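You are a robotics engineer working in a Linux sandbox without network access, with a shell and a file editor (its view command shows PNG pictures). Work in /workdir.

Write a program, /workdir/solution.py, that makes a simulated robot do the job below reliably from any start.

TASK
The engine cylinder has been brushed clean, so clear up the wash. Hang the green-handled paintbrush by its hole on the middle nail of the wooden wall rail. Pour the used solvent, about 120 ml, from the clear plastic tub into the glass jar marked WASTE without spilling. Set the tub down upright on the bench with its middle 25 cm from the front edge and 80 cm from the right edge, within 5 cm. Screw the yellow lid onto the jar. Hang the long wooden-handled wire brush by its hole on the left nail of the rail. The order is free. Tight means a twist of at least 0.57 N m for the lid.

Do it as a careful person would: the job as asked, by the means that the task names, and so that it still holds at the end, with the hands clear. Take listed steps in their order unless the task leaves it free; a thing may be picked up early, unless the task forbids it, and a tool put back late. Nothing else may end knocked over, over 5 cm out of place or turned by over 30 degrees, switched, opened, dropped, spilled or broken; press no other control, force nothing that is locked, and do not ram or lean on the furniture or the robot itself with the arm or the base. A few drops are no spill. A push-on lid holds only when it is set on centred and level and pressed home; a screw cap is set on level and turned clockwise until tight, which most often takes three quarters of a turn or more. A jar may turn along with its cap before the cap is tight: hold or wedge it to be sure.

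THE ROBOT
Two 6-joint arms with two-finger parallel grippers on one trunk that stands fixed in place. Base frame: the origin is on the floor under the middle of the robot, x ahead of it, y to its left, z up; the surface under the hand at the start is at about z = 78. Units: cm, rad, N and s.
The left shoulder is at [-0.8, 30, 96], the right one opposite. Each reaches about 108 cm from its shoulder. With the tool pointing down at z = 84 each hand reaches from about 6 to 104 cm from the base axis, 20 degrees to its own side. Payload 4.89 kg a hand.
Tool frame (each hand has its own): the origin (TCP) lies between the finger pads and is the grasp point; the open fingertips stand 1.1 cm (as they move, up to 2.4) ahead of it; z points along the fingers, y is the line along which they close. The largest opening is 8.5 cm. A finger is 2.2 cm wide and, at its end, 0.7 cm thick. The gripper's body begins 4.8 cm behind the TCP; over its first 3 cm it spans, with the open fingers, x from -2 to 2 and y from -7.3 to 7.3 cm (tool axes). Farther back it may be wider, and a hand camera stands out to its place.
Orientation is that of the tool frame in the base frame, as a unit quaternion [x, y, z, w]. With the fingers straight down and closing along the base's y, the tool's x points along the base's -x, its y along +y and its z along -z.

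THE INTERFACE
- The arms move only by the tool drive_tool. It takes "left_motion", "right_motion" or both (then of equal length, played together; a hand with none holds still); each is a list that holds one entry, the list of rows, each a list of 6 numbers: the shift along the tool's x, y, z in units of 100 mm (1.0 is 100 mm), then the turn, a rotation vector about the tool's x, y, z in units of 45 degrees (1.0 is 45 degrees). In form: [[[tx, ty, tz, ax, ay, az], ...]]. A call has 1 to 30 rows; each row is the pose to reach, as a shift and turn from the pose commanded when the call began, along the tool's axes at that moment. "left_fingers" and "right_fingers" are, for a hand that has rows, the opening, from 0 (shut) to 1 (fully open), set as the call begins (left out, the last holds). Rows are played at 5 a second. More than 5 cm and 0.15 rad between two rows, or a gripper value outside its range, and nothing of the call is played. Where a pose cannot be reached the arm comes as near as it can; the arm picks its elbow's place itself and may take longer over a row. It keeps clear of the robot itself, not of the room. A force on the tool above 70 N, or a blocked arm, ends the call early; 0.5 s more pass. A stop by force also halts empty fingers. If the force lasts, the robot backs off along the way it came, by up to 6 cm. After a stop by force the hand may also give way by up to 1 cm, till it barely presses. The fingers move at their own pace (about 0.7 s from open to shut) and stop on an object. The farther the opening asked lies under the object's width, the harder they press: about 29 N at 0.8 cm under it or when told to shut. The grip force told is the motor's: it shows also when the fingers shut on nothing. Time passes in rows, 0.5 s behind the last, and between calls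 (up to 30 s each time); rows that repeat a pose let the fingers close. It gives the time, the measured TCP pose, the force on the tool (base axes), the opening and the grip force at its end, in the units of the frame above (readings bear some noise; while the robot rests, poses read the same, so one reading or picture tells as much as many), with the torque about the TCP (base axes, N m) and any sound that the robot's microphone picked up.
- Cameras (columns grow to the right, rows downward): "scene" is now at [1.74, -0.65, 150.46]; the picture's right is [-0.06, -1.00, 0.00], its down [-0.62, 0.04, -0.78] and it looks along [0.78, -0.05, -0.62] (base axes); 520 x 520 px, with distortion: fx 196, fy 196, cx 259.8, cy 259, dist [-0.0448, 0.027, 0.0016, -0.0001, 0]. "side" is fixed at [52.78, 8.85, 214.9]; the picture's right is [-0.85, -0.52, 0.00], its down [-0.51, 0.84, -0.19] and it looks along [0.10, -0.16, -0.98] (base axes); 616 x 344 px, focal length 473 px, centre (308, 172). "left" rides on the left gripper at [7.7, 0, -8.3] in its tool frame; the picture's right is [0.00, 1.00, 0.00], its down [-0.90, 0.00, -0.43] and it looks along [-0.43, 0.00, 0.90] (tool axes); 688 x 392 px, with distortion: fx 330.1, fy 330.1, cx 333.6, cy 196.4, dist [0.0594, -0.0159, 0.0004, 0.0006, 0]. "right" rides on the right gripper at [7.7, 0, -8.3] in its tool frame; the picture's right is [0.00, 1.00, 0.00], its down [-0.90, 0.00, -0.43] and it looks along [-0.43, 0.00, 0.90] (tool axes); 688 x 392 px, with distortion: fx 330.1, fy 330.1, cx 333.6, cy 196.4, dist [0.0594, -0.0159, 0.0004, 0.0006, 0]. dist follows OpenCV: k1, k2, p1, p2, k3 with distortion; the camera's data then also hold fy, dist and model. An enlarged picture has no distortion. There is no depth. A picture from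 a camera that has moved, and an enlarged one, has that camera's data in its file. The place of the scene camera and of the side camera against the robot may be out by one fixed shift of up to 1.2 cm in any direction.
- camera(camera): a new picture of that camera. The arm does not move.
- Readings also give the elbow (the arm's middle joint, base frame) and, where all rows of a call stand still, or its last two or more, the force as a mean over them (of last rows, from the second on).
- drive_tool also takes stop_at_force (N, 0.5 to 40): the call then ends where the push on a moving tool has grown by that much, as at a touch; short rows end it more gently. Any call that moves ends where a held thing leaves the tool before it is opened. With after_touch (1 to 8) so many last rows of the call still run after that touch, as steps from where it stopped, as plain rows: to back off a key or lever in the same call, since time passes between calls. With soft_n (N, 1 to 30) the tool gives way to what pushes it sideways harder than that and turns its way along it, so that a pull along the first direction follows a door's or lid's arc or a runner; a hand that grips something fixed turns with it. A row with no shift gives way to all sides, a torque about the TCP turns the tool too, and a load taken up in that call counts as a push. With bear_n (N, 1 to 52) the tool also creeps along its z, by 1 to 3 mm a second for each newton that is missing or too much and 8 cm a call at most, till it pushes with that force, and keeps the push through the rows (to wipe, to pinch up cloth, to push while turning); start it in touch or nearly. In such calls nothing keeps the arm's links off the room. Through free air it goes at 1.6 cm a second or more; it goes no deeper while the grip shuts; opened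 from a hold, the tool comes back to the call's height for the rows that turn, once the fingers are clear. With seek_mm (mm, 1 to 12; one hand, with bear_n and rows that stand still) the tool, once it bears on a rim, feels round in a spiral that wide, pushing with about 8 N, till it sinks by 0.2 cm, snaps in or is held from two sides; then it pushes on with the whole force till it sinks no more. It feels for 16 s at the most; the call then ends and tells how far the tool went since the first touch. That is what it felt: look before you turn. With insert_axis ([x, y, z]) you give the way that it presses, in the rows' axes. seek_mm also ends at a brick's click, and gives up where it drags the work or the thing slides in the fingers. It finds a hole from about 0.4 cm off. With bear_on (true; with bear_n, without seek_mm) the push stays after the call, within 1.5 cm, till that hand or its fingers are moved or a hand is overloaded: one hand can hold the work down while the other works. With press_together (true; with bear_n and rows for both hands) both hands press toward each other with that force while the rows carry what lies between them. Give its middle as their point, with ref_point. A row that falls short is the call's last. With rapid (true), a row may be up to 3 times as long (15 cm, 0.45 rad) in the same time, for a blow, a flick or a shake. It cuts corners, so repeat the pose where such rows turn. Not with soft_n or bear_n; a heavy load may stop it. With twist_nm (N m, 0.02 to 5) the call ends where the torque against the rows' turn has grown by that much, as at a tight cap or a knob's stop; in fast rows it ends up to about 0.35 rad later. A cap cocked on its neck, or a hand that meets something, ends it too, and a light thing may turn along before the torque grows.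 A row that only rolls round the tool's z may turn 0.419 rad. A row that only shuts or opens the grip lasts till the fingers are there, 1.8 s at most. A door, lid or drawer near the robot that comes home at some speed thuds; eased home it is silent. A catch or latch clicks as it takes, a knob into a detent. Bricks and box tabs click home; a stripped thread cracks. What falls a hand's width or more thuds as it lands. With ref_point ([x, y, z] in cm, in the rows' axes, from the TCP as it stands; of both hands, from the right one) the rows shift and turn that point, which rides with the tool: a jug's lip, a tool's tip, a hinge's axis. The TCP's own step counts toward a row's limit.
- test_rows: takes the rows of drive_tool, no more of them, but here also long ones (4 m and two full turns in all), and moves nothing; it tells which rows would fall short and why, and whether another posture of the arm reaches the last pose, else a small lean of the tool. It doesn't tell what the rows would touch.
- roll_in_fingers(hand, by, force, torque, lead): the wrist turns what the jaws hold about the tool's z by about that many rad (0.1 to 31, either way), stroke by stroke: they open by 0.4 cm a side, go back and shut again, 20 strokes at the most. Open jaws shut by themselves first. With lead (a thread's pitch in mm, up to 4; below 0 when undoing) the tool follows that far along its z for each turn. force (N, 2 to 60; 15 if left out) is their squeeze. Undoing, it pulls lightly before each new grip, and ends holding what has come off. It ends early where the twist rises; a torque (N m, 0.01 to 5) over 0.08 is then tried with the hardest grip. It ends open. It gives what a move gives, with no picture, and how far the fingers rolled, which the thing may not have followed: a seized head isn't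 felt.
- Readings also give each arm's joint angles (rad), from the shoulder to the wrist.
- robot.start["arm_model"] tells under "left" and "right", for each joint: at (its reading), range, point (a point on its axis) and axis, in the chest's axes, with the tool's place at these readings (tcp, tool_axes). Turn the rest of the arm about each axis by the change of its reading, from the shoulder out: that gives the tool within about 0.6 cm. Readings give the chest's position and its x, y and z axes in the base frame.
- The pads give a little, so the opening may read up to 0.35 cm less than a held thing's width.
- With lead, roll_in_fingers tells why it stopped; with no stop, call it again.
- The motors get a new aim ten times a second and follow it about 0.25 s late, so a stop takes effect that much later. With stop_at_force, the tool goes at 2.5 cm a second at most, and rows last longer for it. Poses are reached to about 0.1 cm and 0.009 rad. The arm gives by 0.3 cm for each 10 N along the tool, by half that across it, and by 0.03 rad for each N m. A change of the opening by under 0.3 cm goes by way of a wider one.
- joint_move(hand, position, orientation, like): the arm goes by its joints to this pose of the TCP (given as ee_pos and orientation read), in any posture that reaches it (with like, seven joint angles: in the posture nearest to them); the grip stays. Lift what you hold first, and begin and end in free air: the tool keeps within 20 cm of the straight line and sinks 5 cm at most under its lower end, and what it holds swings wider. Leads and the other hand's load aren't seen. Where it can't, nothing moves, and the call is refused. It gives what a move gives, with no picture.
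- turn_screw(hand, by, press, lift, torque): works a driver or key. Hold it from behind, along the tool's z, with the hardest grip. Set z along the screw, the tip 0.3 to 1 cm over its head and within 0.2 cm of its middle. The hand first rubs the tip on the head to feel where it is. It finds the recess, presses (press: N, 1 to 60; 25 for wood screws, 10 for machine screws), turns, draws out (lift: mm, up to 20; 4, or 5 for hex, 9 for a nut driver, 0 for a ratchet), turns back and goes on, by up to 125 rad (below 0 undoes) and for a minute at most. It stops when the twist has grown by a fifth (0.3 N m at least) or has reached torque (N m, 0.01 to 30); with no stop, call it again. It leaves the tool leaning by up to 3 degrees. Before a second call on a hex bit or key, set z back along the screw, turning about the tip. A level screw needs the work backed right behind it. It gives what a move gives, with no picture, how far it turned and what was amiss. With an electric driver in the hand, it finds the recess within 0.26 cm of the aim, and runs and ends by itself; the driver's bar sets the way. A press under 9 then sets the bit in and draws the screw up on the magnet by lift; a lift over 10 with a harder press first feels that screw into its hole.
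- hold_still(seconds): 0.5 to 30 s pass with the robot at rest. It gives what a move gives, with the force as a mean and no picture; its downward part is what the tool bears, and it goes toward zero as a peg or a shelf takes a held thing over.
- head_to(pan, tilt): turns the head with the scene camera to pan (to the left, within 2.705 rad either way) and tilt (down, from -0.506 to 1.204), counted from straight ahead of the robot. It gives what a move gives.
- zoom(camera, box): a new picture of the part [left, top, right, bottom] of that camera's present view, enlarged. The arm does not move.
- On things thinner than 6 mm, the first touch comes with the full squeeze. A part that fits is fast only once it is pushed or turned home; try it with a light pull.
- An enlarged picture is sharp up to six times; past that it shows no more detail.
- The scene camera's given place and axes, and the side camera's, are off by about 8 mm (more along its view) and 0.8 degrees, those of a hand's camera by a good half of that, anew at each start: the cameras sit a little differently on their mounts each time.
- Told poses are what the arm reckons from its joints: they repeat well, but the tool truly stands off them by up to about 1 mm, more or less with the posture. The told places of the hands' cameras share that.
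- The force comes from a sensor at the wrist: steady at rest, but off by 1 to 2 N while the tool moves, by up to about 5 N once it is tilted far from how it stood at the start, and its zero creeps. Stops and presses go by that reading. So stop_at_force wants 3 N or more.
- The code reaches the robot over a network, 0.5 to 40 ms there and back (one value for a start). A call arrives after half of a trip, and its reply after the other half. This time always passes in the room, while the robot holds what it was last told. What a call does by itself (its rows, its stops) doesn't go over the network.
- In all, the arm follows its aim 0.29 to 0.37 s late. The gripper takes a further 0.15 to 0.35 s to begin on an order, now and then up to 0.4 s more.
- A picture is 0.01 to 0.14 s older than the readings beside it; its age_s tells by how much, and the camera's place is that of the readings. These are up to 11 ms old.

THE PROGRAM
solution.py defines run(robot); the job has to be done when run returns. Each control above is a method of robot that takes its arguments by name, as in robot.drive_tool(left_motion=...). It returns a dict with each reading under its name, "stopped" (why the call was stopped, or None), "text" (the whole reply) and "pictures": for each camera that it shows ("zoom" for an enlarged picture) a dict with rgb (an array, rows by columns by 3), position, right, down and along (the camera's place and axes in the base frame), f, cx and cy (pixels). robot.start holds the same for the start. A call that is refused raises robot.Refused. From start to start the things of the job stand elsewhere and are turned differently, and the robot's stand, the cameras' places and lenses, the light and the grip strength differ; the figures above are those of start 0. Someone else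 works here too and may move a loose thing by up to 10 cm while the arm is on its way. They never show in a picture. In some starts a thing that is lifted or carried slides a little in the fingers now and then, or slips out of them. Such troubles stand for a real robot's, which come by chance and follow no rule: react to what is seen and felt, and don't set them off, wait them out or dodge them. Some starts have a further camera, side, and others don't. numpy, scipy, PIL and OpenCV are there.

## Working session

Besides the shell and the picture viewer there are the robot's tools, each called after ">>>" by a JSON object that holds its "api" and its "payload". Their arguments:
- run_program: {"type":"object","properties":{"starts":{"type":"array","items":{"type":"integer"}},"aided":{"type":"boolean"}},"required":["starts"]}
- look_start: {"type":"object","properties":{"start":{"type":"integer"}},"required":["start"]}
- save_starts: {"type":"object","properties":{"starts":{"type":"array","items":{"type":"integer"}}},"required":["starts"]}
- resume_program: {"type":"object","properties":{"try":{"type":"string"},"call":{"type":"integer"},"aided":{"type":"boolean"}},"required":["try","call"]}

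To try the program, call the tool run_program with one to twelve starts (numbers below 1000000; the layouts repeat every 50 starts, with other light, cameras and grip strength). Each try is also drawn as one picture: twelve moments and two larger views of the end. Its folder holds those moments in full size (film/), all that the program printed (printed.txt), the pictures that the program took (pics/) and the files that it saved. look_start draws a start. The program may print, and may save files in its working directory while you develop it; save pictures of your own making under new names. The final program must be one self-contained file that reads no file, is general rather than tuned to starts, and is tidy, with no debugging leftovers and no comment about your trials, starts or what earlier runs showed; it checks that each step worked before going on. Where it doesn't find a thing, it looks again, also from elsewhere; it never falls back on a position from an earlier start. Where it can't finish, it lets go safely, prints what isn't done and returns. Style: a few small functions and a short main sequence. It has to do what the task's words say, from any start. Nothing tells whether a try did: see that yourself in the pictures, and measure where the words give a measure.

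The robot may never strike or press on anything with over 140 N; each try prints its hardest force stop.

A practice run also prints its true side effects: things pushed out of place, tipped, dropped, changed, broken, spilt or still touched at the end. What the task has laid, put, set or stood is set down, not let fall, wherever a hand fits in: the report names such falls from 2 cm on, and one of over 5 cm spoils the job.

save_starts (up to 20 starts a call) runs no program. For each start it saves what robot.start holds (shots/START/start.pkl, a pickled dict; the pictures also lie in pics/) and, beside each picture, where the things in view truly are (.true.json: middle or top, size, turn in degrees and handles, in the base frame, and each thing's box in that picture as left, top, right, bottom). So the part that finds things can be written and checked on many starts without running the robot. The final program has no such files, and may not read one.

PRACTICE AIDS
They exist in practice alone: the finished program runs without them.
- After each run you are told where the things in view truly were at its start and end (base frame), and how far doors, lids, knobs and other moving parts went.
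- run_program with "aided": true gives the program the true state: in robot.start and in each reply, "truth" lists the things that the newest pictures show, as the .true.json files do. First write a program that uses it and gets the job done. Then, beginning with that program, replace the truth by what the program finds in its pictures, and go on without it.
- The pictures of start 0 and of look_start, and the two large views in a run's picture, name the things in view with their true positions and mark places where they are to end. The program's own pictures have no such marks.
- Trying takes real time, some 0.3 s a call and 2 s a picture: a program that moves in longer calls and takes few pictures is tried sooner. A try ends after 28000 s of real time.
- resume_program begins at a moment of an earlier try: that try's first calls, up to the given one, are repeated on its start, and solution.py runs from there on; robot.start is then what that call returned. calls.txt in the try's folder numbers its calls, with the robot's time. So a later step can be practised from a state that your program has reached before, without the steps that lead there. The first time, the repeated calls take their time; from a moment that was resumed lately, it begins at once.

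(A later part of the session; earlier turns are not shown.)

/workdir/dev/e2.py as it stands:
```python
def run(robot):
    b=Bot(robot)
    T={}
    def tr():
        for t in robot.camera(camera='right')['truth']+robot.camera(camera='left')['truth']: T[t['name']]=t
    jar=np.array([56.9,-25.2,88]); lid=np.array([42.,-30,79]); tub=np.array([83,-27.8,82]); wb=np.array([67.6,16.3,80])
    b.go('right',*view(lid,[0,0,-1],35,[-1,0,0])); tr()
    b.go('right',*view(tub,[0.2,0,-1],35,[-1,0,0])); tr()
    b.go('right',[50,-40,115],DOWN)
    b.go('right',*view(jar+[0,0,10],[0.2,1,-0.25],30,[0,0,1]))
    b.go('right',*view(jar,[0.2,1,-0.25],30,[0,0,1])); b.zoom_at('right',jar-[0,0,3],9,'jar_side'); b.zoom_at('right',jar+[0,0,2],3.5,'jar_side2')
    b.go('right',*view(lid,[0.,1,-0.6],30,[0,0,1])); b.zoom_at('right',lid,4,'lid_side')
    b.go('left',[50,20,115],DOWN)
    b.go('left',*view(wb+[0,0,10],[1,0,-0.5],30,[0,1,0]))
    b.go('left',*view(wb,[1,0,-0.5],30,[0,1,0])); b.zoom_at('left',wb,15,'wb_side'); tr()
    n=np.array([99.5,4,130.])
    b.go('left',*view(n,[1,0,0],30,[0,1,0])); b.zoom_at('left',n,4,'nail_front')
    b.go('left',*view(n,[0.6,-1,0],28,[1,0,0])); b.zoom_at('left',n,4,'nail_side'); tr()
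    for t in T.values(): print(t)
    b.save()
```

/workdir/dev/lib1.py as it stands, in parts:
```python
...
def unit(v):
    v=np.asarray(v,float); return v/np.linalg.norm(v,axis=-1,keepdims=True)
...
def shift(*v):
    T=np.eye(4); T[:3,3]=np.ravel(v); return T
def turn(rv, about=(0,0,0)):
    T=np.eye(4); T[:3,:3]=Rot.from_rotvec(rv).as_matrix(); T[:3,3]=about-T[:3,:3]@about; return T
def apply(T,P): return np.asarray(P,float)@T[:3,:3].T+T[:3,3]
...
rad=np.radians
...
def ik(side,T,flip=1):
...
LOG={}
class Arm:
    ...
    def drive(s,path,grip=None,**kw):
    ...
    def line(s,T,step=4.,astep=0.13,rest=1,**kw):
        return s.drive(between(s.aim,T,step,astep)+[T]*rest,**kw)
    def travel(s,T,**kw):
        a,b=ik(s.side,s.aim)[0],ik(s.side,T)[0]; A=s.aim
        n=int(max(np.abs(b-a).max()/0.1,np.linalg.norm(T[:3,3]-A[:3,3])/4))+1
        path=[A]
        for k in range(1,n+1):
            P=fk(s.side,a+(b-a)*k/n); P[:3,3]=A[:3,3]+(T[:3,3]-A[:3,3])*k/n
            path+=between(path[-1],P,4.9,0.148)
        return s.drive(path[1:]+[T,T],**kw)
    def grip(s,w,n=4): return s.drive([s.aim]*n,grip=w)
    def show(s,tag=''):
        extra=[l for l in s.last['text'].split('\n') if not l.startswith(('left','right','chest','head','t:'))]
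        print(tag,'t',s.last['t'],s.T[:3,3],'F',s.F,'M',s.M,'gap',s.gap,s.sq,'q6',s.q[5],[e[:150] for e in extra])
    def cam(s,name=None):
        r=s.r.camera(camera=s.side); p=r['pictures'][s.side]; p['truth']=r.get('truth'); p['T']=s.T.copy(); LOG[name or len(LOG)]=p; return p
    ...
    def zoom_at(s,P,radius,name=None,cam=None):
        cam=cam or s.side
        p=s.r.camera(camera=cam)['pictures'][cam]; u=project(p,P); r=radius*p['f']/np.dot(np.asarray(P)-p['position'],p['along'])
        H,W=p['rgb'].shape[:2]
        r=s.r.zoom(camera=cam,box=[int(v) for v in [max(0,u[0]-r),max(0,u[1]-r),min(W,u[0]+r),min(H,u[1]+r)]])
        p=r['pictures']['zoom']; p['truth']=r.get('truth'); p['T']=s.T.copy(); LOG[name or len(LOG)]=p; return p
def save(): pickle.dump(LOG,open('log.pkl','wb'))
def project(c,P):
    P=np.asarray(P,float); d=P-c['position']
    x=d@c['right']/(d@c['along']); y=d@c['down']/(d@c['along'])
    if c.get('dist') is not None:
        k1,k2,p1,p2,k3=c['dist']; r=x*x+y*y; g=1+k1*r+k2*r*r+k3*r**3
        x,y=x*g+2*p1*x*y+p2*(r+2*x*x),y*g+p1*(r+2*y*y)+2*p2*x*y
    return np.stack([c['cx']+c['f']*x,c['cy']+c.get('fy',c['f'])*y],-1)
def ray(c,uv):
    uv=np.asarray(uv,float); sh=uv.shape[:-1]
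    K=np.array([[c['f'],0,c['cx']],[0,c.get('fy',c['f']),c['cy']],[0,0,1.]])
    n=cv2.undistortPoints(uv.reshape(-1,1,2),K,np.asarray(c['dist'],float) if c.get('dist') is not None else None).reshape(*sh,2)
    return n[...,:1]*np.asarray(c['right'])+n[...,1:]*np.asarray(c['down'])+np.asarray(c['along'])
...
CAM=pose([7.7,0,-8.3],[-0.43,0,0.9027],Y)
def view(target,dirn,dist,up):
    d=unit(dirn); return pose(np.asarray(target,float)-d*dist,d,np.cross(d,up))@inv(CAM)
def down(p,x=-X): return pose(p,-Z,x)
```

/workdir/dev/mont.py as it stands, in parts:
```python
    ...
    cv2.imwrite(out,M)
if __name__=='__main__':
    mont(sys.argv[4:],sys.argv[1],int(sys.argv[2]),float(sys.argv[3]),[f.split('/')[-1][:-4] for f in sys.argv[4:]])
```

>>> {"api": "run_program", "payload": {"starts": [0], "aided": true}}

```text
start 0: the program ran to its end; ended at 76 s after 55 calls; force stops 0; side effects: waste jar was pushed out of place; picture: runs/009_start0/film.png
truly, at the start (base frame, cm): pale bristled brush middle [79.3, -27.4, 84.1], turned 54.0 degrees; middle nail top [99.5, -7.0, 130.4], turned -90.0 degrees; wash tub middle [84.7, -27.8, 80.7], turned -144.0 degrees; waste jar middle [56.9, -25.2, 84.9], turned 166.0 degrees; wash bench top [62.2, -5.0, 78.0], turned -90.0 degrees; wire brush middle [67.6, 16.3, 80.0], turned 94.0 degrees; left nail top [99.5, 4.0, 130.4], turned -90.0 degrees
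truly, at the end (base frame, cm): pale bristled brush middle [79.3, -27.4, 84.1], turned 54.0 degrees; middle nail top [99.5, -7.0, 130.4], turned -90.0 degrees; wash tub middle [84.7, -27.8, 80.7], turned -144.0 degrees; waste jar middle [48.9, -31.1, 84.9], turned 29.0 degrees; wash bench top [62.2, -5.0, 78.0], turned -90.0 degrees; wire brush middle [67.6, 16.3, 80.0], turned 94.0 degrees; left nail top [99.5, 4.0, 130.4], turned -90.0 degrees; lid middle [48.9, -31.1, 91.5], turned 113.0 degrees; rusty flat bar middle [76.8, -24.0, 78.5], turned -152.0 degrees; cylinder barrel middle [82.1, -11.4, 84.3], turned -90.0 degrees; gear axle middle [93.3, -36.8, 84.8], turned -90.0 degrees; sponge middle [80.0, -55.0, 79.6]; cluster gear middle [93.3, -36.8, 82.3], turned -90.0 degrees; rag middle [60.7, -65.2, 78.3], its own corners [[49.7, -55.2, 78.3], [50.5, -75.6, 78.3], [71.1, -74.8, 78.3], [70.3, -54.4, 78.4]], 100% lying open; smallest gear middle [78.0, 15.6, 82.5], turned -62.0 degrees; small gear middle [78.0, 15.6, 81.2], turned -85.0 degrees
  93.04] F [ 2.5 -1.8  4.5] M [ 0.08 -0.15  0.02] gap 8.11 28.5 q6 1.562 []
     [('lid', [57.1, -25.4, 92.0], -178.0, 23), ('waste jar', [57.3, -27.9, 85.9], 97.0, 23)]
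turn t 54.7 [ 56.91 -27.52  93.03] F [ 1.  -2.9  6.9] M [ 0.13 -0.15  0.05] gap 8.11 28.6 q6 1.681 []
     [('lid', [57.1, -25.4, 92.0], 175.0, 23), ('waste jar', [56.9, -27.9, 85.9], 90.0, 23)]
turn t 56.2 [ 56.67 -27.48  93.06] F [ 0.1 -3.1  6.5] M [ 0.   -0.03  0.08] gap 8.11 28.1 q6 1.805 []
     [('lid', [57.1, -25.4, 91.9], 168.0, 23), ('waste jar', [56.7, -27.9, 85.9], 83.0, 23)]
turn t 57.7 [ 56.39 -27.45  93.06] F [ 0.9 -3.4  4. ] M [-0.05 -0.08  0.07] gap 8.08 28.7 q6 1.929 []
     [('lid', [57.1, -25.4, 91.9], 161.0, 24), ('waste jar', [56.3, -28.0, 85.9], 77.0, 24)]
turn t 59.2 [ 56.18 -27.27  93.04] F [ 0.9 -3.4  3.9] M [-0.03 -0.12  0.04] gap 8.08 28.3 q6 2.051 []
     [('lid', [57.2, -25.3, 91.9], 155.0, 26), ('waste jar', [56.0, -28.0, 86.0], 71.0, 26)]
turn t 60.6 [ 56.01 -27.18  93.02] F [ 1.4 -3.4  4.3] M [-0.1  -0.11  0.08] gap 8.08 27.8 q6 2.169 []
     [('lid', [57.2, -25.4, 91.8], 148.0, 28), ('waste jar', [55.6, -28.0, 86.0], 66.0, 28)]
turn t 62.1 [ 55.83 -27.05  92.97] F [ 1.9 -3.6  6.7] M [-0.15 -0.16  0.09] gap 8.08 28.4 q6 2.297 []
     [('lid', [57.2, -25.4, 91.7], 141.0, 31), ('waste jar', [55.2, -28.0, 86.1], 59.0, 31)]
turn t 63.6 [ 55.66 -26.94  92.92] F [ 2.2 -4.5  4.9] M [-0.17 -0.13  0.06] gap 8.08 27.8 q6 2.419 []
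     [('lid', [57.3, -25.5, 91.6], 134.0, 33), ('waste jar', [54.7, -28.0, 86.1], 52.0, 33)]
turn t 65.1 [ 55.54 -26.75  92.79] F [ 2.5 -5.9  5.4] M [-0.25 -0.21  0.04] gap 8.08 27.6 q6 2.546 []
     [('lid', [57.3, -25.5, 91.5], 127.0, 36), ('waste jar', [54.3, -27.9, 86.1], 45.0, 36)]
turn t 66.6 [ 55.39 -26.57  92.65] F [ 3.1 -7.1  5.6] M [-0.4  -0.19  0.04] gap 8.08 27.8 q6 2.67 []
     [('lid', [57.3, -25.5, 91.3], 120.0, 38), ('waste jar', [53.8, -27.7, 86.1], 37.0, 38)]
turn t 68.1 [ 55.32 -26.46  92.52] F [ 3.1 -9.6  4.5] M [-0.45 -0.21  0.19] gap 8.08 27.5 q6 2.793 []
     [('lid', [57.3, -25.7, 91.1], 114.0, 42), ('waste jar', [53.4, -27.5, 86.2], 30.0, 42)]
open t 70.0 [ 55.22 -26.26  92.44] F [ 1.8 -2.6  2.2] M [-0.08 -0.03  0.  ] gap 8.52 0.1 q6 2.793 []
lift t 72.4 [ 55.2  -26.22  95.29] F [ 0.2 -0.3 -0.5] M [0.05 0.02 0.  ] gap 8.52 0.0 q6 2.789 []
     [('lid', [48.9, -31.1, 91.5], 113.0, 0), ('waste jar', [48.9, -31.1, 84.9], 29.0, 0)]
     [('lid', [48.9, -31.1, 91.5], 113.0, 0), ('waste jar', [48.9, -31.1, 84.9], 29.0, 0)]
```

```bash
cd /workdir/runs/009_start0; head -32 printed.txt | cut -c1-150
```

```text
 t 4.7 [ 44.06 -30.04  81.53] F [ 0.1 -0.2  0. ] M [0.04 0.02 0.01] gap 8.52 0.1 q6 -0.037 []
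down t 6.9 [ 44.09 -30.02  79.47] F [-0.2 -0.3  0.1] M [ 0.03 -0.03  0.  ] gap 8.52 0.0 q6 -0.037 []
grip t 9.3 [ 44.1  -30.02  79.46] F [-0.2  0.1  2.5] M [-0.07  0.04 -0.01] gap 8.08 28.2 q6 -0.035 []
     [('lid', [42.0, -30.0, 78.8], -90.0, 0), ('waste jar', [56.9, -25.2, 84.9], 166.0, 0)]
up t 10.8 [ 44.02 -30.02  82.41] F [ 0.2  0.1 -0.4] M [-0.01  0.03  0.01] gap 8.08 29.4 q6 -0.037 []
     [('lid', [41.9, -30.0, 81.7], -90.0, 0), ('waste jar', [56.9, -25.2, 84.9], 166.0, 0)]
rel [2.12 0.02 0.71]
over t 20.2 [ 54.78 -25.    94.96] F [-0.1 -0.6 -0.3] M [ 0.09 -0.02  0.01] gap 8.08 29.1 q6 -2.941 []
     [('lid', [56.9, -25.3, 94.3], 83.0, 0), ('waste jar', [56.9, -25.2, 84.9], 166.0, 0)]
L t 26.7 [ 47.64 -14.79  89.04] F [-0.3  3.   1.4] M [-0.18  0.01 -0.23] gap 8.52 0.0 q6 -0.084 []
set t 31.4 [ 54.77 -25.    92.4 ] F [-0.1 -0.7  0.2] M [0.04 0.04 0.01] gap 8.08 29.2 q6 -2.943 ["stopped in row 21 (right hand): the force on the too
     [('lid', [56.9, -25.3, 91.7], 83.0, 0), ('waste jar', [56.9, -25.3, 84.9], 166.0, 0)]
turn t 37.7 [ 58.91 -25.94  92.22] F [1.1 0.2 5.1] M [-0.07  0.07  0.09] gap 8.08 29.0 q6 0.391 []
     [('lid', [56.9, -25.2, 91.5], -109.0, 0), ('waste jar', [56.9, -25.2, 84.9], 132.0, 0)]
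L touch t 43.0 [ 54.28 -22.29  83.99] F [0.6 2.5 0.1] M [-0.22  0.02 -0.25] gap 8.52 0.1 q6 -0.07 ["stopped in row 16 (left hand): the force on the to
-3.9156073099890802
 t 37.7 [ 58.91 -25.94  92.22] F [1.1 0.2 5.1] M [-0.07  0.07  0.09] gap 8.08 29.0 q6 0.391 []
L grip t 45.4 [ 54.08 -21.84  84.05] F [-9.6 17.7  0. ] M [-0.09 -0.1  -0.13] gap 5.69 27.0 q6 -0.072 []
 t 45.4 [ 59.15 -26.34  92.73] F [  5.9 -12.3   9.8] M [-0.79  0.24  0.13] gap 8.08 28.9 q6 0.398 []
     [('lid', [57.2, -25.7, 91.9], -109.0, 8), ('waste jar', [57.9, -26.2, 85.3], 132.0, 8)]
turn t 47.3 [ 58.14 -27.16  93.03] F [ 3.  -3.3 10.4] M [ 0.06 -0.1   0.04] gap 8.11 28.4 q6 1.091 []
     [('lid', [57.1, -25.3, 92.0], -150.0, 22), ('waste jar', [58.3, -27.4, 85.8], 124.0, 22)]
turn t 48.8 [ 57.83 -27.31  93.04] F [ 0.7 -0.6  0.2] M [0.02 0.04 0.01] gap 8.11 27.9 q6 1.21 ['stopped in row 4 (left hand): the held thing left the
     [('lid', [57.1, -25.3, 92.0], -157.0, 23), ('waste jar', [58.0, -27.7, 85.9], 118.0, 23)]
turn t 50.3 [ 57.67 -27.4   93.05] F [ 0.6 -1.   6.9] M [0.06 0.15 0.03] gap 8.11 28.5 q6 1.325 []
     [('lid', [57.1, -25.3, 92.0], -164.0, 23), ('waste jar', [57.8, -27.8, 85.9], 111.0, 23)]
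turn t 51.7 [ 57.45 -27.44  93.05] F [ 0.  -0.9  6.7] M [0.01 0.11 0.03] gap 8.11 28.2 q6 1.438 []
     [('lid', [57.1, -25.3, 92.0], -171.0, 23), ('waste jar', [57.5, -27.8, 85.9], 104.0, 23)]
turn t 53.2 [ 57.17 -27.49  93.04] F [ 2.5 -1.8  4.5] M [ 0.08 -0.15  0.02] gap 8.11 28.5 q6 1.562 []
     [('lid', [57.1, -25.4, 92.0], -178.0, 23), ('waste jar', [57.3, -27.9, 85.9], 97.0, 23)]
turn t 54.7 [ 56.91 -27.52  93.03] F [ 1.  -2.9  6.9] M [ 0.13 -0.15  0.05] gap 8.11 28.6 q6 1.681 []
     [('lid', [57.1, -25.4, 92.0], 175.0, 23), ('waste jar', [56.9, -27.9, 85.9], 90.0, 23)]
```

```bash
cd /workdir/dev; head -16 ../runs/009_start0/calls.txt | tr '\n' ';'; cat > e6.py <<'E'
def run(robot):
    R=Arm(robot,'right'); L=Arm(robot,'left')
    def tt(c='left'):
        tr={t['name']:t for t in robot.camera(camera=c)['truth']}
        print('    ',[(tr[n]['centre'],tr[n]['yaw'],tr[n]['tilt']) for n in ('lid','waste jar') if n in tr],(tr['waste jar']['yaw']-tr['lid']['yaw']-83)%360); return tr
    J=np.array([56.9,-25.25,0])
    R.grip(8.5); R.line(shift(0,0,3)@R.aim,step=0.5); tt()
    T=down(J+[0,0,95]); T=T@turn(Z*(-2.95-ik('right',T)[0][5]))
    R.line(T,grip=6.2,rest=4); R.show('over')
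    R.drive([R.aim]*12,bear_n=50); R.show('press'); tt()
    for k in range(3):
        R.drive([R.aim@turn(Z*0.14*i) for i in range(1,10)],bear_n=50); R.show('turn'); tt()
    for k in range(12):
        R.drive([R.aim@turn(Z*0.05*i) for i in (1,2,3)],bear_n=50); R.show('turn'); tt()
    R.line(shift(0,0,3)@R.aim,step=0.4); R.show('lift'); tt()
    save()
E
cat lib1.py e6.py > ../solution.py
```

```text
1 4.7 s drive_tool;2 6.9 s drive_tool;3 9.3 s drive_tool;4 9.4 s camera;5 10.8 s drive_tool;6 10.9 s camera;7 12.5 s drive_tool;8 19.2 s drive_tool;9 20.2 s drive_tool;10 20.2 s camera;11 26.7 s drive_tool;12 31.4 s drive_tool;13 31.4 s camera;14 37.7 s drive_tool;15 37.7 s camera;16 39.2 s drive_tool;
```

>>> {"api": "resume_program", "payload": {"try": "009_start0", "call": 12, "aided": true}}

```text
start 0: the program ran to its end; ended at 65 s after 38 calls; force stops 0; side effects: waste jar/cap is still touched; picture: runs/010_start0/film.png
truly, at the start (base frame, cm): pale bristled brush middle [79.3, -27.4, 84.1], turned 54.0 degrees; middle nail top [99.5, -7.0, 130.4], turned -90.0 degrees; wash tub middle [84.7, -27.8, 80.7], turned -144.0 degrees; waste jar middle [56.9, -25.2, 84.9], turned 166.0 degrees; wash bench top [62.2, -5.0, 78.0], turned -90.0 degrees; wire brush middle [67.6, 16.3, 80.0], turned 94.0 degrees; left nail top [99.5, 4.0, 130.4], turned -90.0 degrees
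truly, at the end (base frame, cm): pale bristled brush middle [79.3, -27.4, 84.1], turned 54.0 degrees; middle nail top [99.5, -7.0, 130.4], turned -90.0 degrees; wash tub middle [84.7, -27.8, 80.7], turned -144.0 degrees; waste jar middle [57.1, -24.7, 84.9], turned 153.0 degrees; wash bench top [62.2, -5.0, 78.0], turned -90.0 degrees; wire brush middle [67.6, 16.3, 80.0], turned 94.0 degrees; left nail top [99.5, 4.0, 130.4], turned -90.0 degrees; lid middle [57.1, -24.7, 91.4], turned 174.0 degrees; rusty flat bar middle [76.8, -24.0, 78.5], turned -152.0 degrees; cylinder barrel middle [82.1, -11.4, 84.3], turned -90.0 degrees; gear axle middle [93.3, -36.8, 84.8], turned -90.0 degrees; sponge middle [80.0, -55.0, 79.6]; cluster gear middle [93.3, -36.8, 82.3], turned -90.0 degrees; rag middle [60.7, -65.2, 78.3], its own corners [[49.7, -55.2, 78.3], [50.5, -75.6, 78.3], [71.1, -74.8, 78.3], [70.3, -54.4, 78.4]], 100% lying open; smallest gear middle [78.0, 15.6, 82.5], turned -62.0 degrees; small gear middle [78.0, 15.6, 81.2], turned -85.0 degrees
0, 0)] 144.0
turn t 47.4 [ 57.03 -25.37  92.61] F [-7.7 -4.9 48.8] M [-0.19  0.35  0.12] gap 8.8 19.9 q6 0.824 []
     [([57.0, -25.3, 91.4], -133.0, 0), ([57.0, -25.3, 84.9], 166.0, 0)] 216.0
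turn t 48.7 [ 57.03 -25.36  92.59] F [-7.8 -5.8 51.2] M [-0.11  0.4   0.1 ] gap 8.8 19.7 q6 0.972 []
     [([57.0, -25.3, 91.4], -141.0, 0), ([57.0, -25.3, 84.9], 166.0, 0)] 224.0
turn t 50.0 [ 57.03 -25.36  92.57] F [-7.5 -4.8 49.4] M [-0.11  0.4   0.1 ] gap 8.8 19.7 q6 1.122 []
     [([57.0, -25.3, 91.4], -150.0, 0), ([57.0, -25.3, 84.9], 166.0, 0)] 233.0
turn t 51.3 [ 57.02 -25.35  92.56] F [-7.7 -5.  48.7] M [-0.06  0.41  0.09] gap 8.8 19.5 q6 1.276 []
     [([57.0, -25.2, 91.4], -159.0, 0), ([57.0, -25.2, 84.9], 166.0, 0)] 242.0
turn t 52.6 [ 57.01 -25.34  92.55] F [-7.6 -4.9 49.1] M [-0.12  0.33  0.4 ] gap 8.8 18.8 q6 1.414 []
     [([57.1, -25.2, 91.4], -167.0, 0), ([57.1, -25.2, 84.9], 165.0, 0)] 249.0
turn t 53.9 [ 57.03 -25.28  92.44] F [-7.1 -5.1 47.6] M [-0.06  0.41  0.42] gap 8.8 18.0 q6 1.564 []
     [([57.1, -25.2, 91.4], -173.0, 0), ([57.1, -25.2, 84.9], 164.0, 0)] 254.0
turn t 55.1 [ 56.91 -25.2   91.13] F [-3.9 -1.1 23.3] M [0.04 0.1  0.03] gap 8.8 3.2 q6 1.726 []
     [([57.1, -25.2, 91.4], -173.0, 0), ([57.1, -25.2, 84.9], 164.0, 0)] 254.0
turn t 56.4 [ 56.97 -25.18  89.5 ] F [-3.2 -0.9 23.9] M [-0.06  0.07  0.1 ] gap 8.8 0.1 q6 1.874 []
     [([57.1, -25.2, 91.4], -174.0, 0), ([57.1, -25.2, 84.9], 164.0, 0)] 255.0
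turn t 57.7 [ 56.99 -25.25  89.47] F [-7.6 -5.2 48.1] M [0.04 0.25 0.54] gap 8.8 0.0 q6 2.011 []
     [([57.1, -25.1, 91.4], -175.0, 0), ([57.1, -25.1, 84.9], 163.0, 0)] 255.0
turn t 59.0 [ 57.02 -25.3   89.47] F [-5.6 -5.3 49.7] M [0.05 0.26 0.63] gap 8.8 0.0 q6 2.155 []
     [([57.1, -25.0, 91.4], -177.0, 0), ([57.1, -25.0, 84.9], 161.0, 0)] 255.0
turn t 60.3 [ 57.01 -25.25  89.47] F [-5.  -4.1 49.6] M [0.13 0.32 0.66] gap 8.8 0.0 q6 2.306 []
     [([57.1, -24.9, 91.4], 179.0, 0), ([57.1, -24.9, 84.9], 158.0, 0)] 256.0
turn t 61.6 [ 57.   -25.25  89.47] F [-8.4 -5.8 50.7] M [0.17 0.18 0.7 ] gap 8.8 0.1 q6 2.454 []
     [([57.1, -24.8, 91.4], 177.0, 0), ([57.1, -24.8, 84.9], 156.0, 0)] 256.0
turn t 62.9 [ 57.01 -25.23  89.47] F [-5.1 -5.2 49.5] M [0.22 0.28 0.65] gap 8.8 0.0 q6 2.604 []
     [([57.1, -24.6, 91.4], 174.0, 0), ([57.1, -24.7, 84.9], 153.0, 0)] 256.0
lift t 65.4 [ 56.96 -25.22  90.73] F [0.1 0.1 5.9] M [ 0.   -0.02 -0.01] gap 8.8 0.2 q6 2.627 []
     [([57.1, -24.7, 91.4], 174.0, 0), ([57.1, -24.7, 84.9], 153.0, 0)] 256.0
```

```bash
cd /workdir/runs/; ls; head -8 010*/printed.txt | cut -c1-150
```

```text
002_start1
005_start0
006_start0
007_start0
008_start0
009_start0
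010_start0
     [([56.9, -25.3, 91.7], 83.0, 0), ([56.9, -25.3, 84.9], 166.0, 0)] 0.0
over t 37.0 [ 56.87 -25.18  94.99] F [-0.3  0.5 -0.3] M [-0.08 -0.06  0.  ] gap 6.24 0.0 q6 -2.948 []
press t 40.0 [ 56.92 -25.13  93.79] F [-9.  -0.6 49.9] M [-0.14  0.29 -0.02] gap 7.25 25.7 q6 -2.944 []
     [([57.0, -25.3, 91.7], 83.0, 0), ([57.0, -25.3, 84.9], 166.0, 0)] 0.0
turn t 42.5 [ 57.03 -25.27  93.21] F [-3.5 -2.7 37.5] M [-0.01  0.11  0.1 ] gap 8.23 23.3 q6 -1.696 []
     [([57.0, -25.3, 91.6], 11.0, 0), ([57.0, -25.3, 84.9], 166.0, 0)] 72.0
turn t 45.0 [ 57.07 -25.34  92.75] F [-5.1 -5.7 47.9] M [0.09 0.24 0.12] gap 8.8 20.7 q6 -0.436 []
     [([57.0, -25.3, 91.5], -61.0, 0), ([57.0, -25.3, 84.9], 166.0, 0)] 144.0
```

```bash
cd /workdir/dev; cat > e6.py <<'E'
def run(robot):
    R=Arm(robot,'right'); L=Arm(robot,'left')
    def tt(c='left'):
        tr={t['name']:t for t in robot.camera(camera=c)['truth']}
        print('    ',tr['waste jar']['centre'],tr['waste jar']['yaw'],(tr['waste jar']['yaw']-tr['lid']['yaw']-83)%360); return tr
    J=np.array([56.9,-25.25,0])
    R.grip(8.5); R.line(shift(0,0,3)@R.aim,step=0.5)
    T=down(J+[0,0,95]); T=T@turn(Z*(-2.95-ik('right',T)[0][5]))
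    R.line(T,grip=4.2,rest=4); R.show('over')
    A=T
    def press(f):
        nonlocal A
        for k in range(3):
            d=np.array([R.F[0]*0.012,R.F[1]*0.012,(R.F[2]-f)*0.025]); A=shift(d)@A
            R.line(A,step=0.3,rest=2); R.aim=A
        R.show('press')
    press(35)
    for k in range(1):
        P=[A@turn(Z*0.14*i) for i in range(1,29)]; R.drive(P); R.aim=A=P[-1]; R.show('turn'); tt()
    press(60)
    for k in range(8):
        P=[A@turn(Z*0.05*i) for i in (1,2,3)]; R.drive(P); R.aim=A=P[-1]; R.show('turn'); tt()
    R.line(shift(0,0,4)@R.aim,step=0.4); R.show('lift'); tt()
    save()
E
cat lib1.py e6.py > ../solution.py
```

```text
(no output)
```

>>> {"api": "resume_program", "payload": {"try": "009_start0", "call": 12, "aided": true}}

```text
start 0: the program ran to its end; ended at 66 s after 29 calls; force stops 0; side effects: none; picture: runs/011_start0/film.png
truly, at the start (base frame, cm): pale bristled brush middle [79.3, -27.4, 84.1], turned 54.0 degrees; middle nail top [99.5, -7.0, 130.4], turned -90.0 degrees; wash tub middle [84.7, -27.8, 80.7], turned -144.0 degrees; waste jar middle [56.9, -25.2, 84.9], turned 166.0 degrees; wash bench top [62.2, -5.0, 78.0], turned -90.0 degrees; wire brush middle [67.6, 16.3, 80.0], turned 94.0 degrees; left nail top [99.5, 4.0, 130.4], turned -90.0 degrees
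truly, at the end (base frame, cm): pale bristled brush middle [79.3, -27.4, 84.1], turned 54.0 degrees; middle nail top [99.5, -7.0, 130.4], turned -90.0 degrees; wash tub middle [84.7, -27.8, 80.7], turned -144.0 degrees; waste jar middle [57.8, -25.5, 84.9], turned 137.0 degrees; wash bench top [62.2, -5.0, 78.0], turned -90.0 degrees; wire brush middle [67.6, 16.3, 80.0], turned 94.0 degrees; left nail top [99.5, 4.0, 130.4], turned -90.0 degrees; lid middle [57.8, -25.5, 91.4], turned 154.0 degrees; rusty flat bar middle [76.8, -24.0, 78.5], turned -152.0 degrees; cylinder barrel middle [82.1, -11.4, 84.3], turned -90.0 degrees; gear axle middle [93.3, -36.8, 84.8], turned -90.0 degrees; sponge middle [80.0, -55.0, 79.6]; cluster gear middle [93.3, -36.8, 82.3], turned -90.0 degrees; rag middle [60.7, -65.2, 78.3], its own corners [[49.7, -55.2, 78.3], [50.5, -75.6, 78.3], [71.1, -74.8, 78.3], [70.3, -54.4, 78.4]], 100% lying open; smallest gear middle [78.0, 15.6, 82.5], turned -62.0 degrees; small gear middle [78.0, 15.6, 81.2], turned -85.0 degrees
over t 36.9 [ 56.89 -25.22  94.91] F [ 0.   0.4 -0.1] M [-0.07 -0.01  0.01] gap 4.2 0.0 q6 -2.95 []
press t 41.8 [ 56.92 -25.23  94.52] F [-3.2 -1.1 30.6] M [-0.14  0.16 -0.01] gap 4.51 7.1 q6 -2.95 []
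turn t 48.0 [ 56.93 -25.32  94.29] F [-1.8 -3.7 26. ] M [-0.18  0.4   0.09] gap 4.44 6.3 q6 0.969 []
     [56.9, -25.3, 84.9] 166.0 223.0
press t 52.9 [ 56.88 -25.36  94.19] F [-4.6 -2.2 55.3] M [-0.14  0.49  0.  ] gap 4.75 17.1 q6 0.965 []
turn t 54.8 [ 56.86 -25.36  94.13] F [-4.8 -2.7 54.6] M [-0.11  0.4   0.1 ] gap 4.88 18.0 q6 1.114 []
     [57.0, -25.3, 84.9] 166.0 232.0
turn t 56.0 [ 56.86 -25.33  94.13] F [-4.5 -4.3 53.2] M [-0.08  0.35  0.1 ] gap 4.84 17.0 q6 1.265 []
     [57.0, -25.3, 84.9] 166.0 240.0
turn t 57.3 [ 56.88 -25.31  94.12] F [-6.  -2.3 54.1] M [0.   0.48 0.34] gap 4.88 17.6 q6 1.4 []
     [57.0, -25.3, 84.9] 165.0 247.0
turn t 58.7 [ 56.82 -25.31  94.11] F [-6.1 -3.1 53.3] M [0.04 0.33 0.68] gap 4.88 17.2 q6 1.543 []
     [57.0, -25.3, 84.9] 165.0 255.0
turn t 60.0 [ 56.85 -25.25  94.11] F [-5.7 -0.3 53. ] M [0.05 0.19 0.82] gap 4.88 17.9 q6 1.693 []
     [57.1, -25.2, 84.9] 162.0 260.0
turn t 61.3 [ 56.94 -25.12  94.11] F [-3.3  3.3 50.9] M [-0.04 -0.21  0.65] gap 4.8 16.3 q6 1.845 []
     [57.4, -25.1, 84.9] 154.0 260.0
turn t 62.5 [ 57.16 -25.13  94.11] F [ 1.4  3.1 49.4] M [-0.15 -0.61  0.67] gap 4.8 15.1 q6 1.995 []
     [57.6, -25.2, 84.9] 146.0 260.0
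turn t 63.8 [ 57.34 -25.26  94.08] F [ 5.4 -0.2 48.5] M [-0.46 -0.67  0.68] gap 4.8 16.1 q6 2.152 []
     [57.8, -25.4, 84.9] 138.0 260.0
lift t 65.9 [ 56.83 -25.37  94.47] F [ 0.1 -0.2 -0.2] M [0.02 0.   0.01] gap 5.04 0.0 q6 2.164 ['stopped in row 8 (right hand): the held thing left the tool; the commanded pose is now the measured one']
     [57.8, -25.5, 84.9] 137.0 260.0
```

```bash
cd /workdir/dev; cat > ortho.py <<'E'
from lib1 import *
def ortho(c,T,w,h,s,grid=True):
    u,v=np.meshgrid(np.arange(-w*s,w*s+1)/s,-np.arange(-h*s,h*s+1)/s)
    uv=project(c,apply(T,np.stack([u,v,0*u],-1))).astype(np.float32)
    im=cv2.remap(c['rgb'][...,::-1].copy(),uv[...,0],uv[...,1],cv2.INTER_CUBIC)
    if grid:
      for i in range(-int(w),int(w)+1):
        cv2.putText(im,str(i),(int((i+w)*s)-4,10),0,0.35,(0,255,255),1)
        for j in range(-int(h),int(h)+1): cv2.circle(im,(int((i+w)*s),int((j+h)*s)),2 if i==0 or j==0 else 1,(0,0,255),-1)
    return im
if __name__=='__main__':
    L=pickle.load(open('../runs/005_start0/log.pkl','rb'))
    a=ortho(L['tub_top'],shift(79.3,-27.4,84.1)@turn(Z*rad(54)),14,3,50)
    b=ortho(L['wb_top'],shift(67.6,16.3,81.4)@turn(Z*rad(94)),14,2,50)
    c=ortho(L['tub_top'],shift(84.7,-27.8,83.5)@turn(Z*rad(36)),14,7,50)
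    cv2.imwrite('/tmp/a.png',np.vstack([a,b,c]))
    L=pickle.load(open('../runs/006_start0/log.pkl','rb'))
    def tri(obs):
        A=0;B=0
        for c,uv in obs:
            d=unit(ray(c,np.array(uv)/1.3)); M=np.eye(3)-np.outer(d,d); A=A+M; B=B+M@c['position']
        return np.linalg.solve(A,B)
    print('tip',tri([(L['nail_front'],(514,1266-1012)),(L['nail_side'],(1403-894,1388-1012))]))
    print('root',tri([(L['nail_front'],(452,1268-1012)),(L['nail_side'],(1349-894,1140-1012))]))
    print(L['nail_front']['f'],L['nail_front']['position'])
E
python3 ortho.py
```

```text
tip [ 97.4    3.97 130.9 ]
root [102.03   3.97 130.06]
1459.8 [ 69.55   3.82 129.89]
```

View /tmp/a.png

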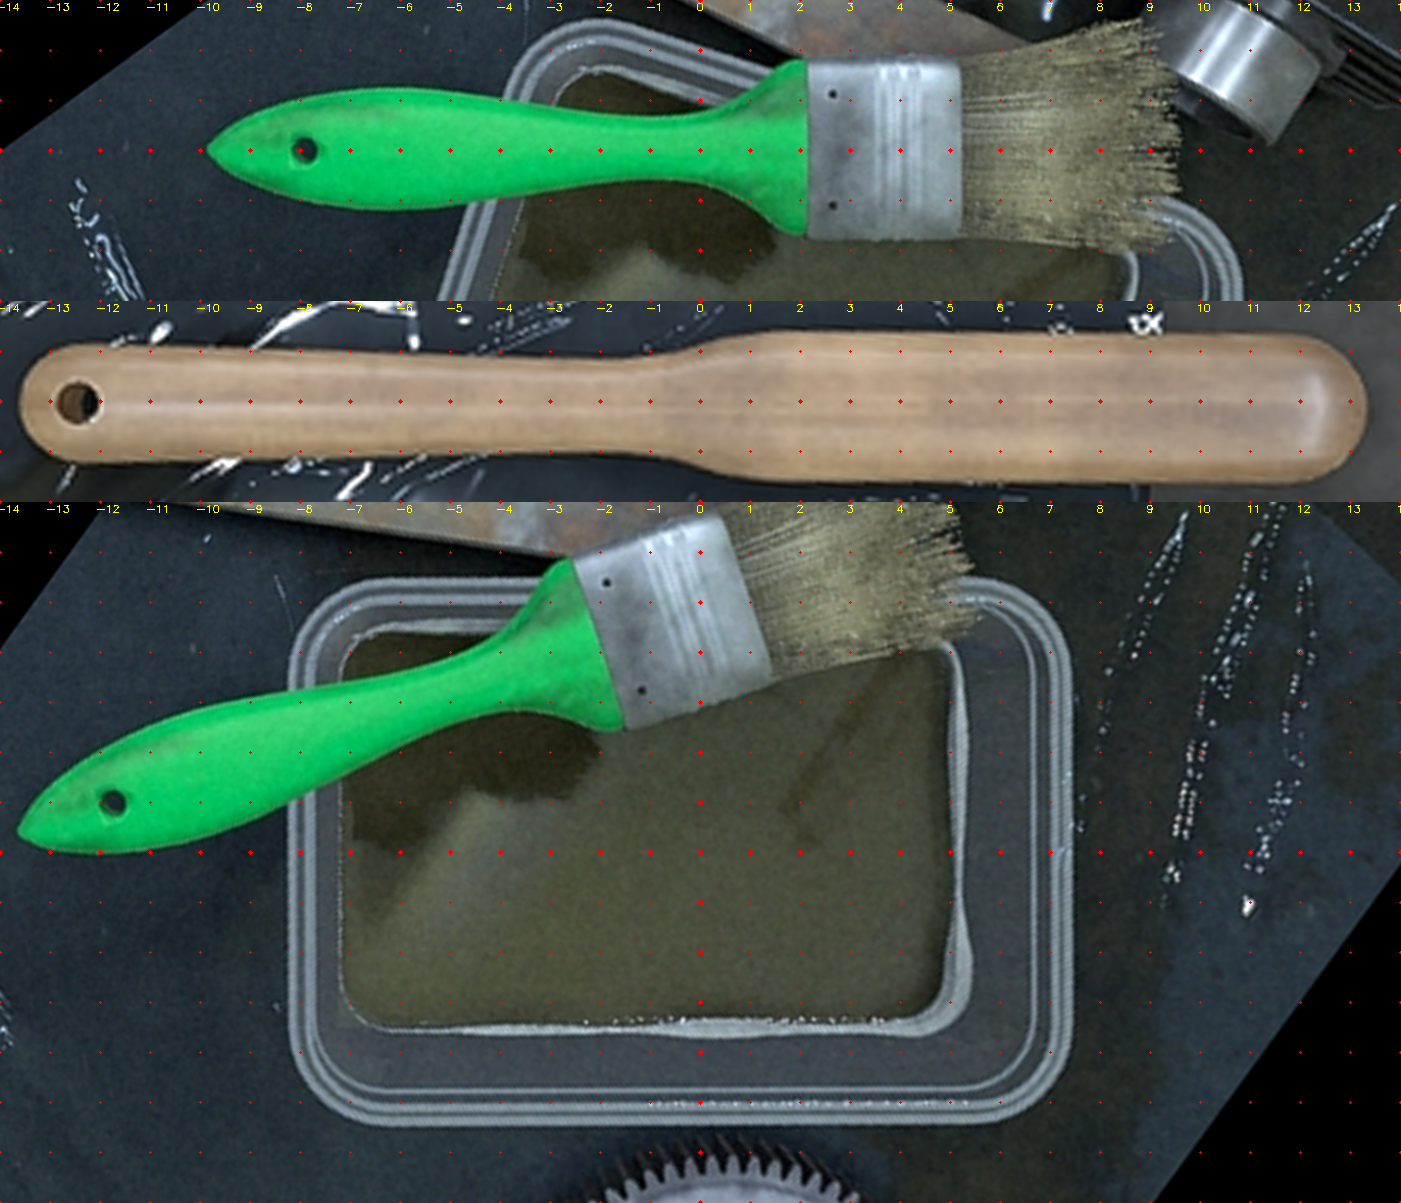

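```bash
cd /workdir/dev; python3 - <<'E'
import pickle,numpy as np
for s in range(0,50,3):
    d=pickle.load(open(f'../shots/{s}/start.pkl','rb'))
    o=[]
    for c in ('left','right'):
        p=d['pictures'][c]; a=p['rgb'][40:120,250:450].reshape(-1,3)
        o.append((p['rgb'].shape[:2],p['f'],p['cx'],p['cy'],np.median(a,0).astype(int).tolist()))
    print(s,o[0],o[1][-1],np.round(d['pictures']['left']['position']-d['left_ee_pos'],2),d['pictures']['scene']['f'])
E
cat > e7.py <<'E'
def yellow(rgb):
    a=cv2.GaussianBlur(rgb.astype(np.float32),(0,0),1); return (np.minimum(a[...,0],a[...,1])-a[...,2])/(a.max(-1)+10)
def run(robot):
    R=Arm(robot,'right'); L=Arm(robot,'left')
    tr={t['name']:t for t in robot.start['truth']}
    o=np.array(tr['middle nail']['top'])-[99.5,-2,130.4]
    lid=np.array([42,-25,78.75])+o
    L.travel(view([52,35,78],-Z,55,-X)); L.cam('survey_l')
    R.travel(view([52,-35,78],-Z,55,-X)); R.cam('survey_r')
    LOG['scene']=robot.camera(camera='scene')['pictures']['scene']
    R.travel(view([42,-70,78],-Z,50,-X)); R.cam('edge')
    for A,sg in ((R,1),(L,-1)):
        b=np.arctan2(lid[1]+42*sg,lid[0]-6)-sg*0.25
        for i,(roll,tilt,d,side) in enumerate([(0,(0,-0.45),45,0),(0,(0.45,-0.2),28,14),(0,(-0.45,-0.2),28,-14),(1.9,(0,-0.15),28,0),(-1.9,(0,-0.15),28,0)]):
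            T=turn(Z*b)@turn([*tilt,0])@down([0,0,0])@turn(Z*roll)
            T=shift(lid-apply(T@CAM,[side,0,d]))@T
            A.travel(T); print(A.side,i,T[:3,3],A.T[:3,3]-T[:3,3],A.q,A.last['stopped'])
            A.zoom_at(lid,6,f'cal_{A.side}{i}')
        if sg==1:
            R.travel(view(np.array(tr['waste jar']['centre'])+[0,0,5.5],-Z,25,-X)); R.cam('jar')
            R.travel(view(tr['pale bristled brush']['centre'],-Z,28,-X)); R.cam('paint')
        A.travel(view([45,-35*sg,78],-Z,55,-X))
    L.travel(view(tr['wire brush']['centre'],-Z,35,-X)); L.cam('wire')
    n=np.array(tr['middle nail']['top'])
    L.travel(view(n,unit([1,-0.3,0]),32,Y+Z*0.8)); L.show(); L.cam('rail')
    L.zoom_at(n+[-2,0,0.5],3,'nail')
    save()
E
cat lib1.py e7.py > ../solution.py
```

```text
0 ((392, 688), 330.1, 333.6, 196.4, [66, 69, 69]) [63, 69, 71] [-7.64 -0.05  8.19] 196.0
3 ((392, 688), 330.1, 333.6, 196.4, [68, 75, 74]) [74, 81, 79] [-7.61 -0.09  8.18] 256.7
6 ((392, 688), 330.1, 333.6, 196.4, [72, 78, 77]) [72, 78, 78] [-7.59  0.06  8.2 ] 198.8
9 ((392, 688), 330.1, 333.6, 196.4, [75, 81, 78]) [82, 86, 81] [-7.72 -0.11  8.22] 203.9
12 ((392, 688), 330.1, 333.6, 196.4, [72, 86, 89]) [83, 89, 89] [-7.64  0.1   8.18] 195.6
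15 ((392, 688), 330.1, 333.6, 196.4, [78, 85, 87]) [67, 76, 80] [-7.6  -0.03  8.19] 198.6
18 ((392, 688), 330.1, 333.6, 196.4, [61, 65, 64]) [73, 85, 89] [-7.76  0.08  8.19] 197.8
21 ((392, 688), 330.1, 333.6, 196.4, [66, 73, 73]) [77, 83, 81] [-7.63 -0.08  8.15] 198.4
24 ((392, 688), 330.1, 333.6, 196.4, [71, 81, 83]) [72, 80, 82] [-7.68 -0.07  8.2 ] 198.7
27 ((392, 688), 330.1, 333.6, 196.4, [64, 73, 74]) [73, 79, 79] [-7.61 -0.01  8.2 ] 195.5
30 ((392, 688), 330.1, 333.6, 196.4, [69, 76, 78]) [68, 76, 78] [-7.74  0.06  8.21] 205.9
33 ((392, 688), 330.1, 333.6, 196.4, [68, 72, 71]) [79, 86, 87] [-7.77 -0.06  8.2 ] 204.8
36 ((392, 688), 330.1, 333.6, 196.4, [57, 65, 67]) [61, 68, 70] [-7.73 -0.09  8.2 ] 206.5
39 ((392, 688), 330.1, 333.6, 196.4, [74, 82, 85]) [67, 74, 78] [-7.6   0.04  8.23] 198.0
42 ((392, 688), 330.1, 333.6, 196.4, [80, 79, 76]) [70, 74, 72] [-7.76  0.09  8.19] 202.9
45 ((392, 688), 330.1, 333.6, 196.4, [73, 76, 72]) [64, 69, 68] [-7.77 -0.11  8.18] 196.5
48 ((392, 688), 330.1, 333.6, 196.4, [68, 74, 75]) [71, 76, 77] [-7.64  0.04  8.19] 196.7
```

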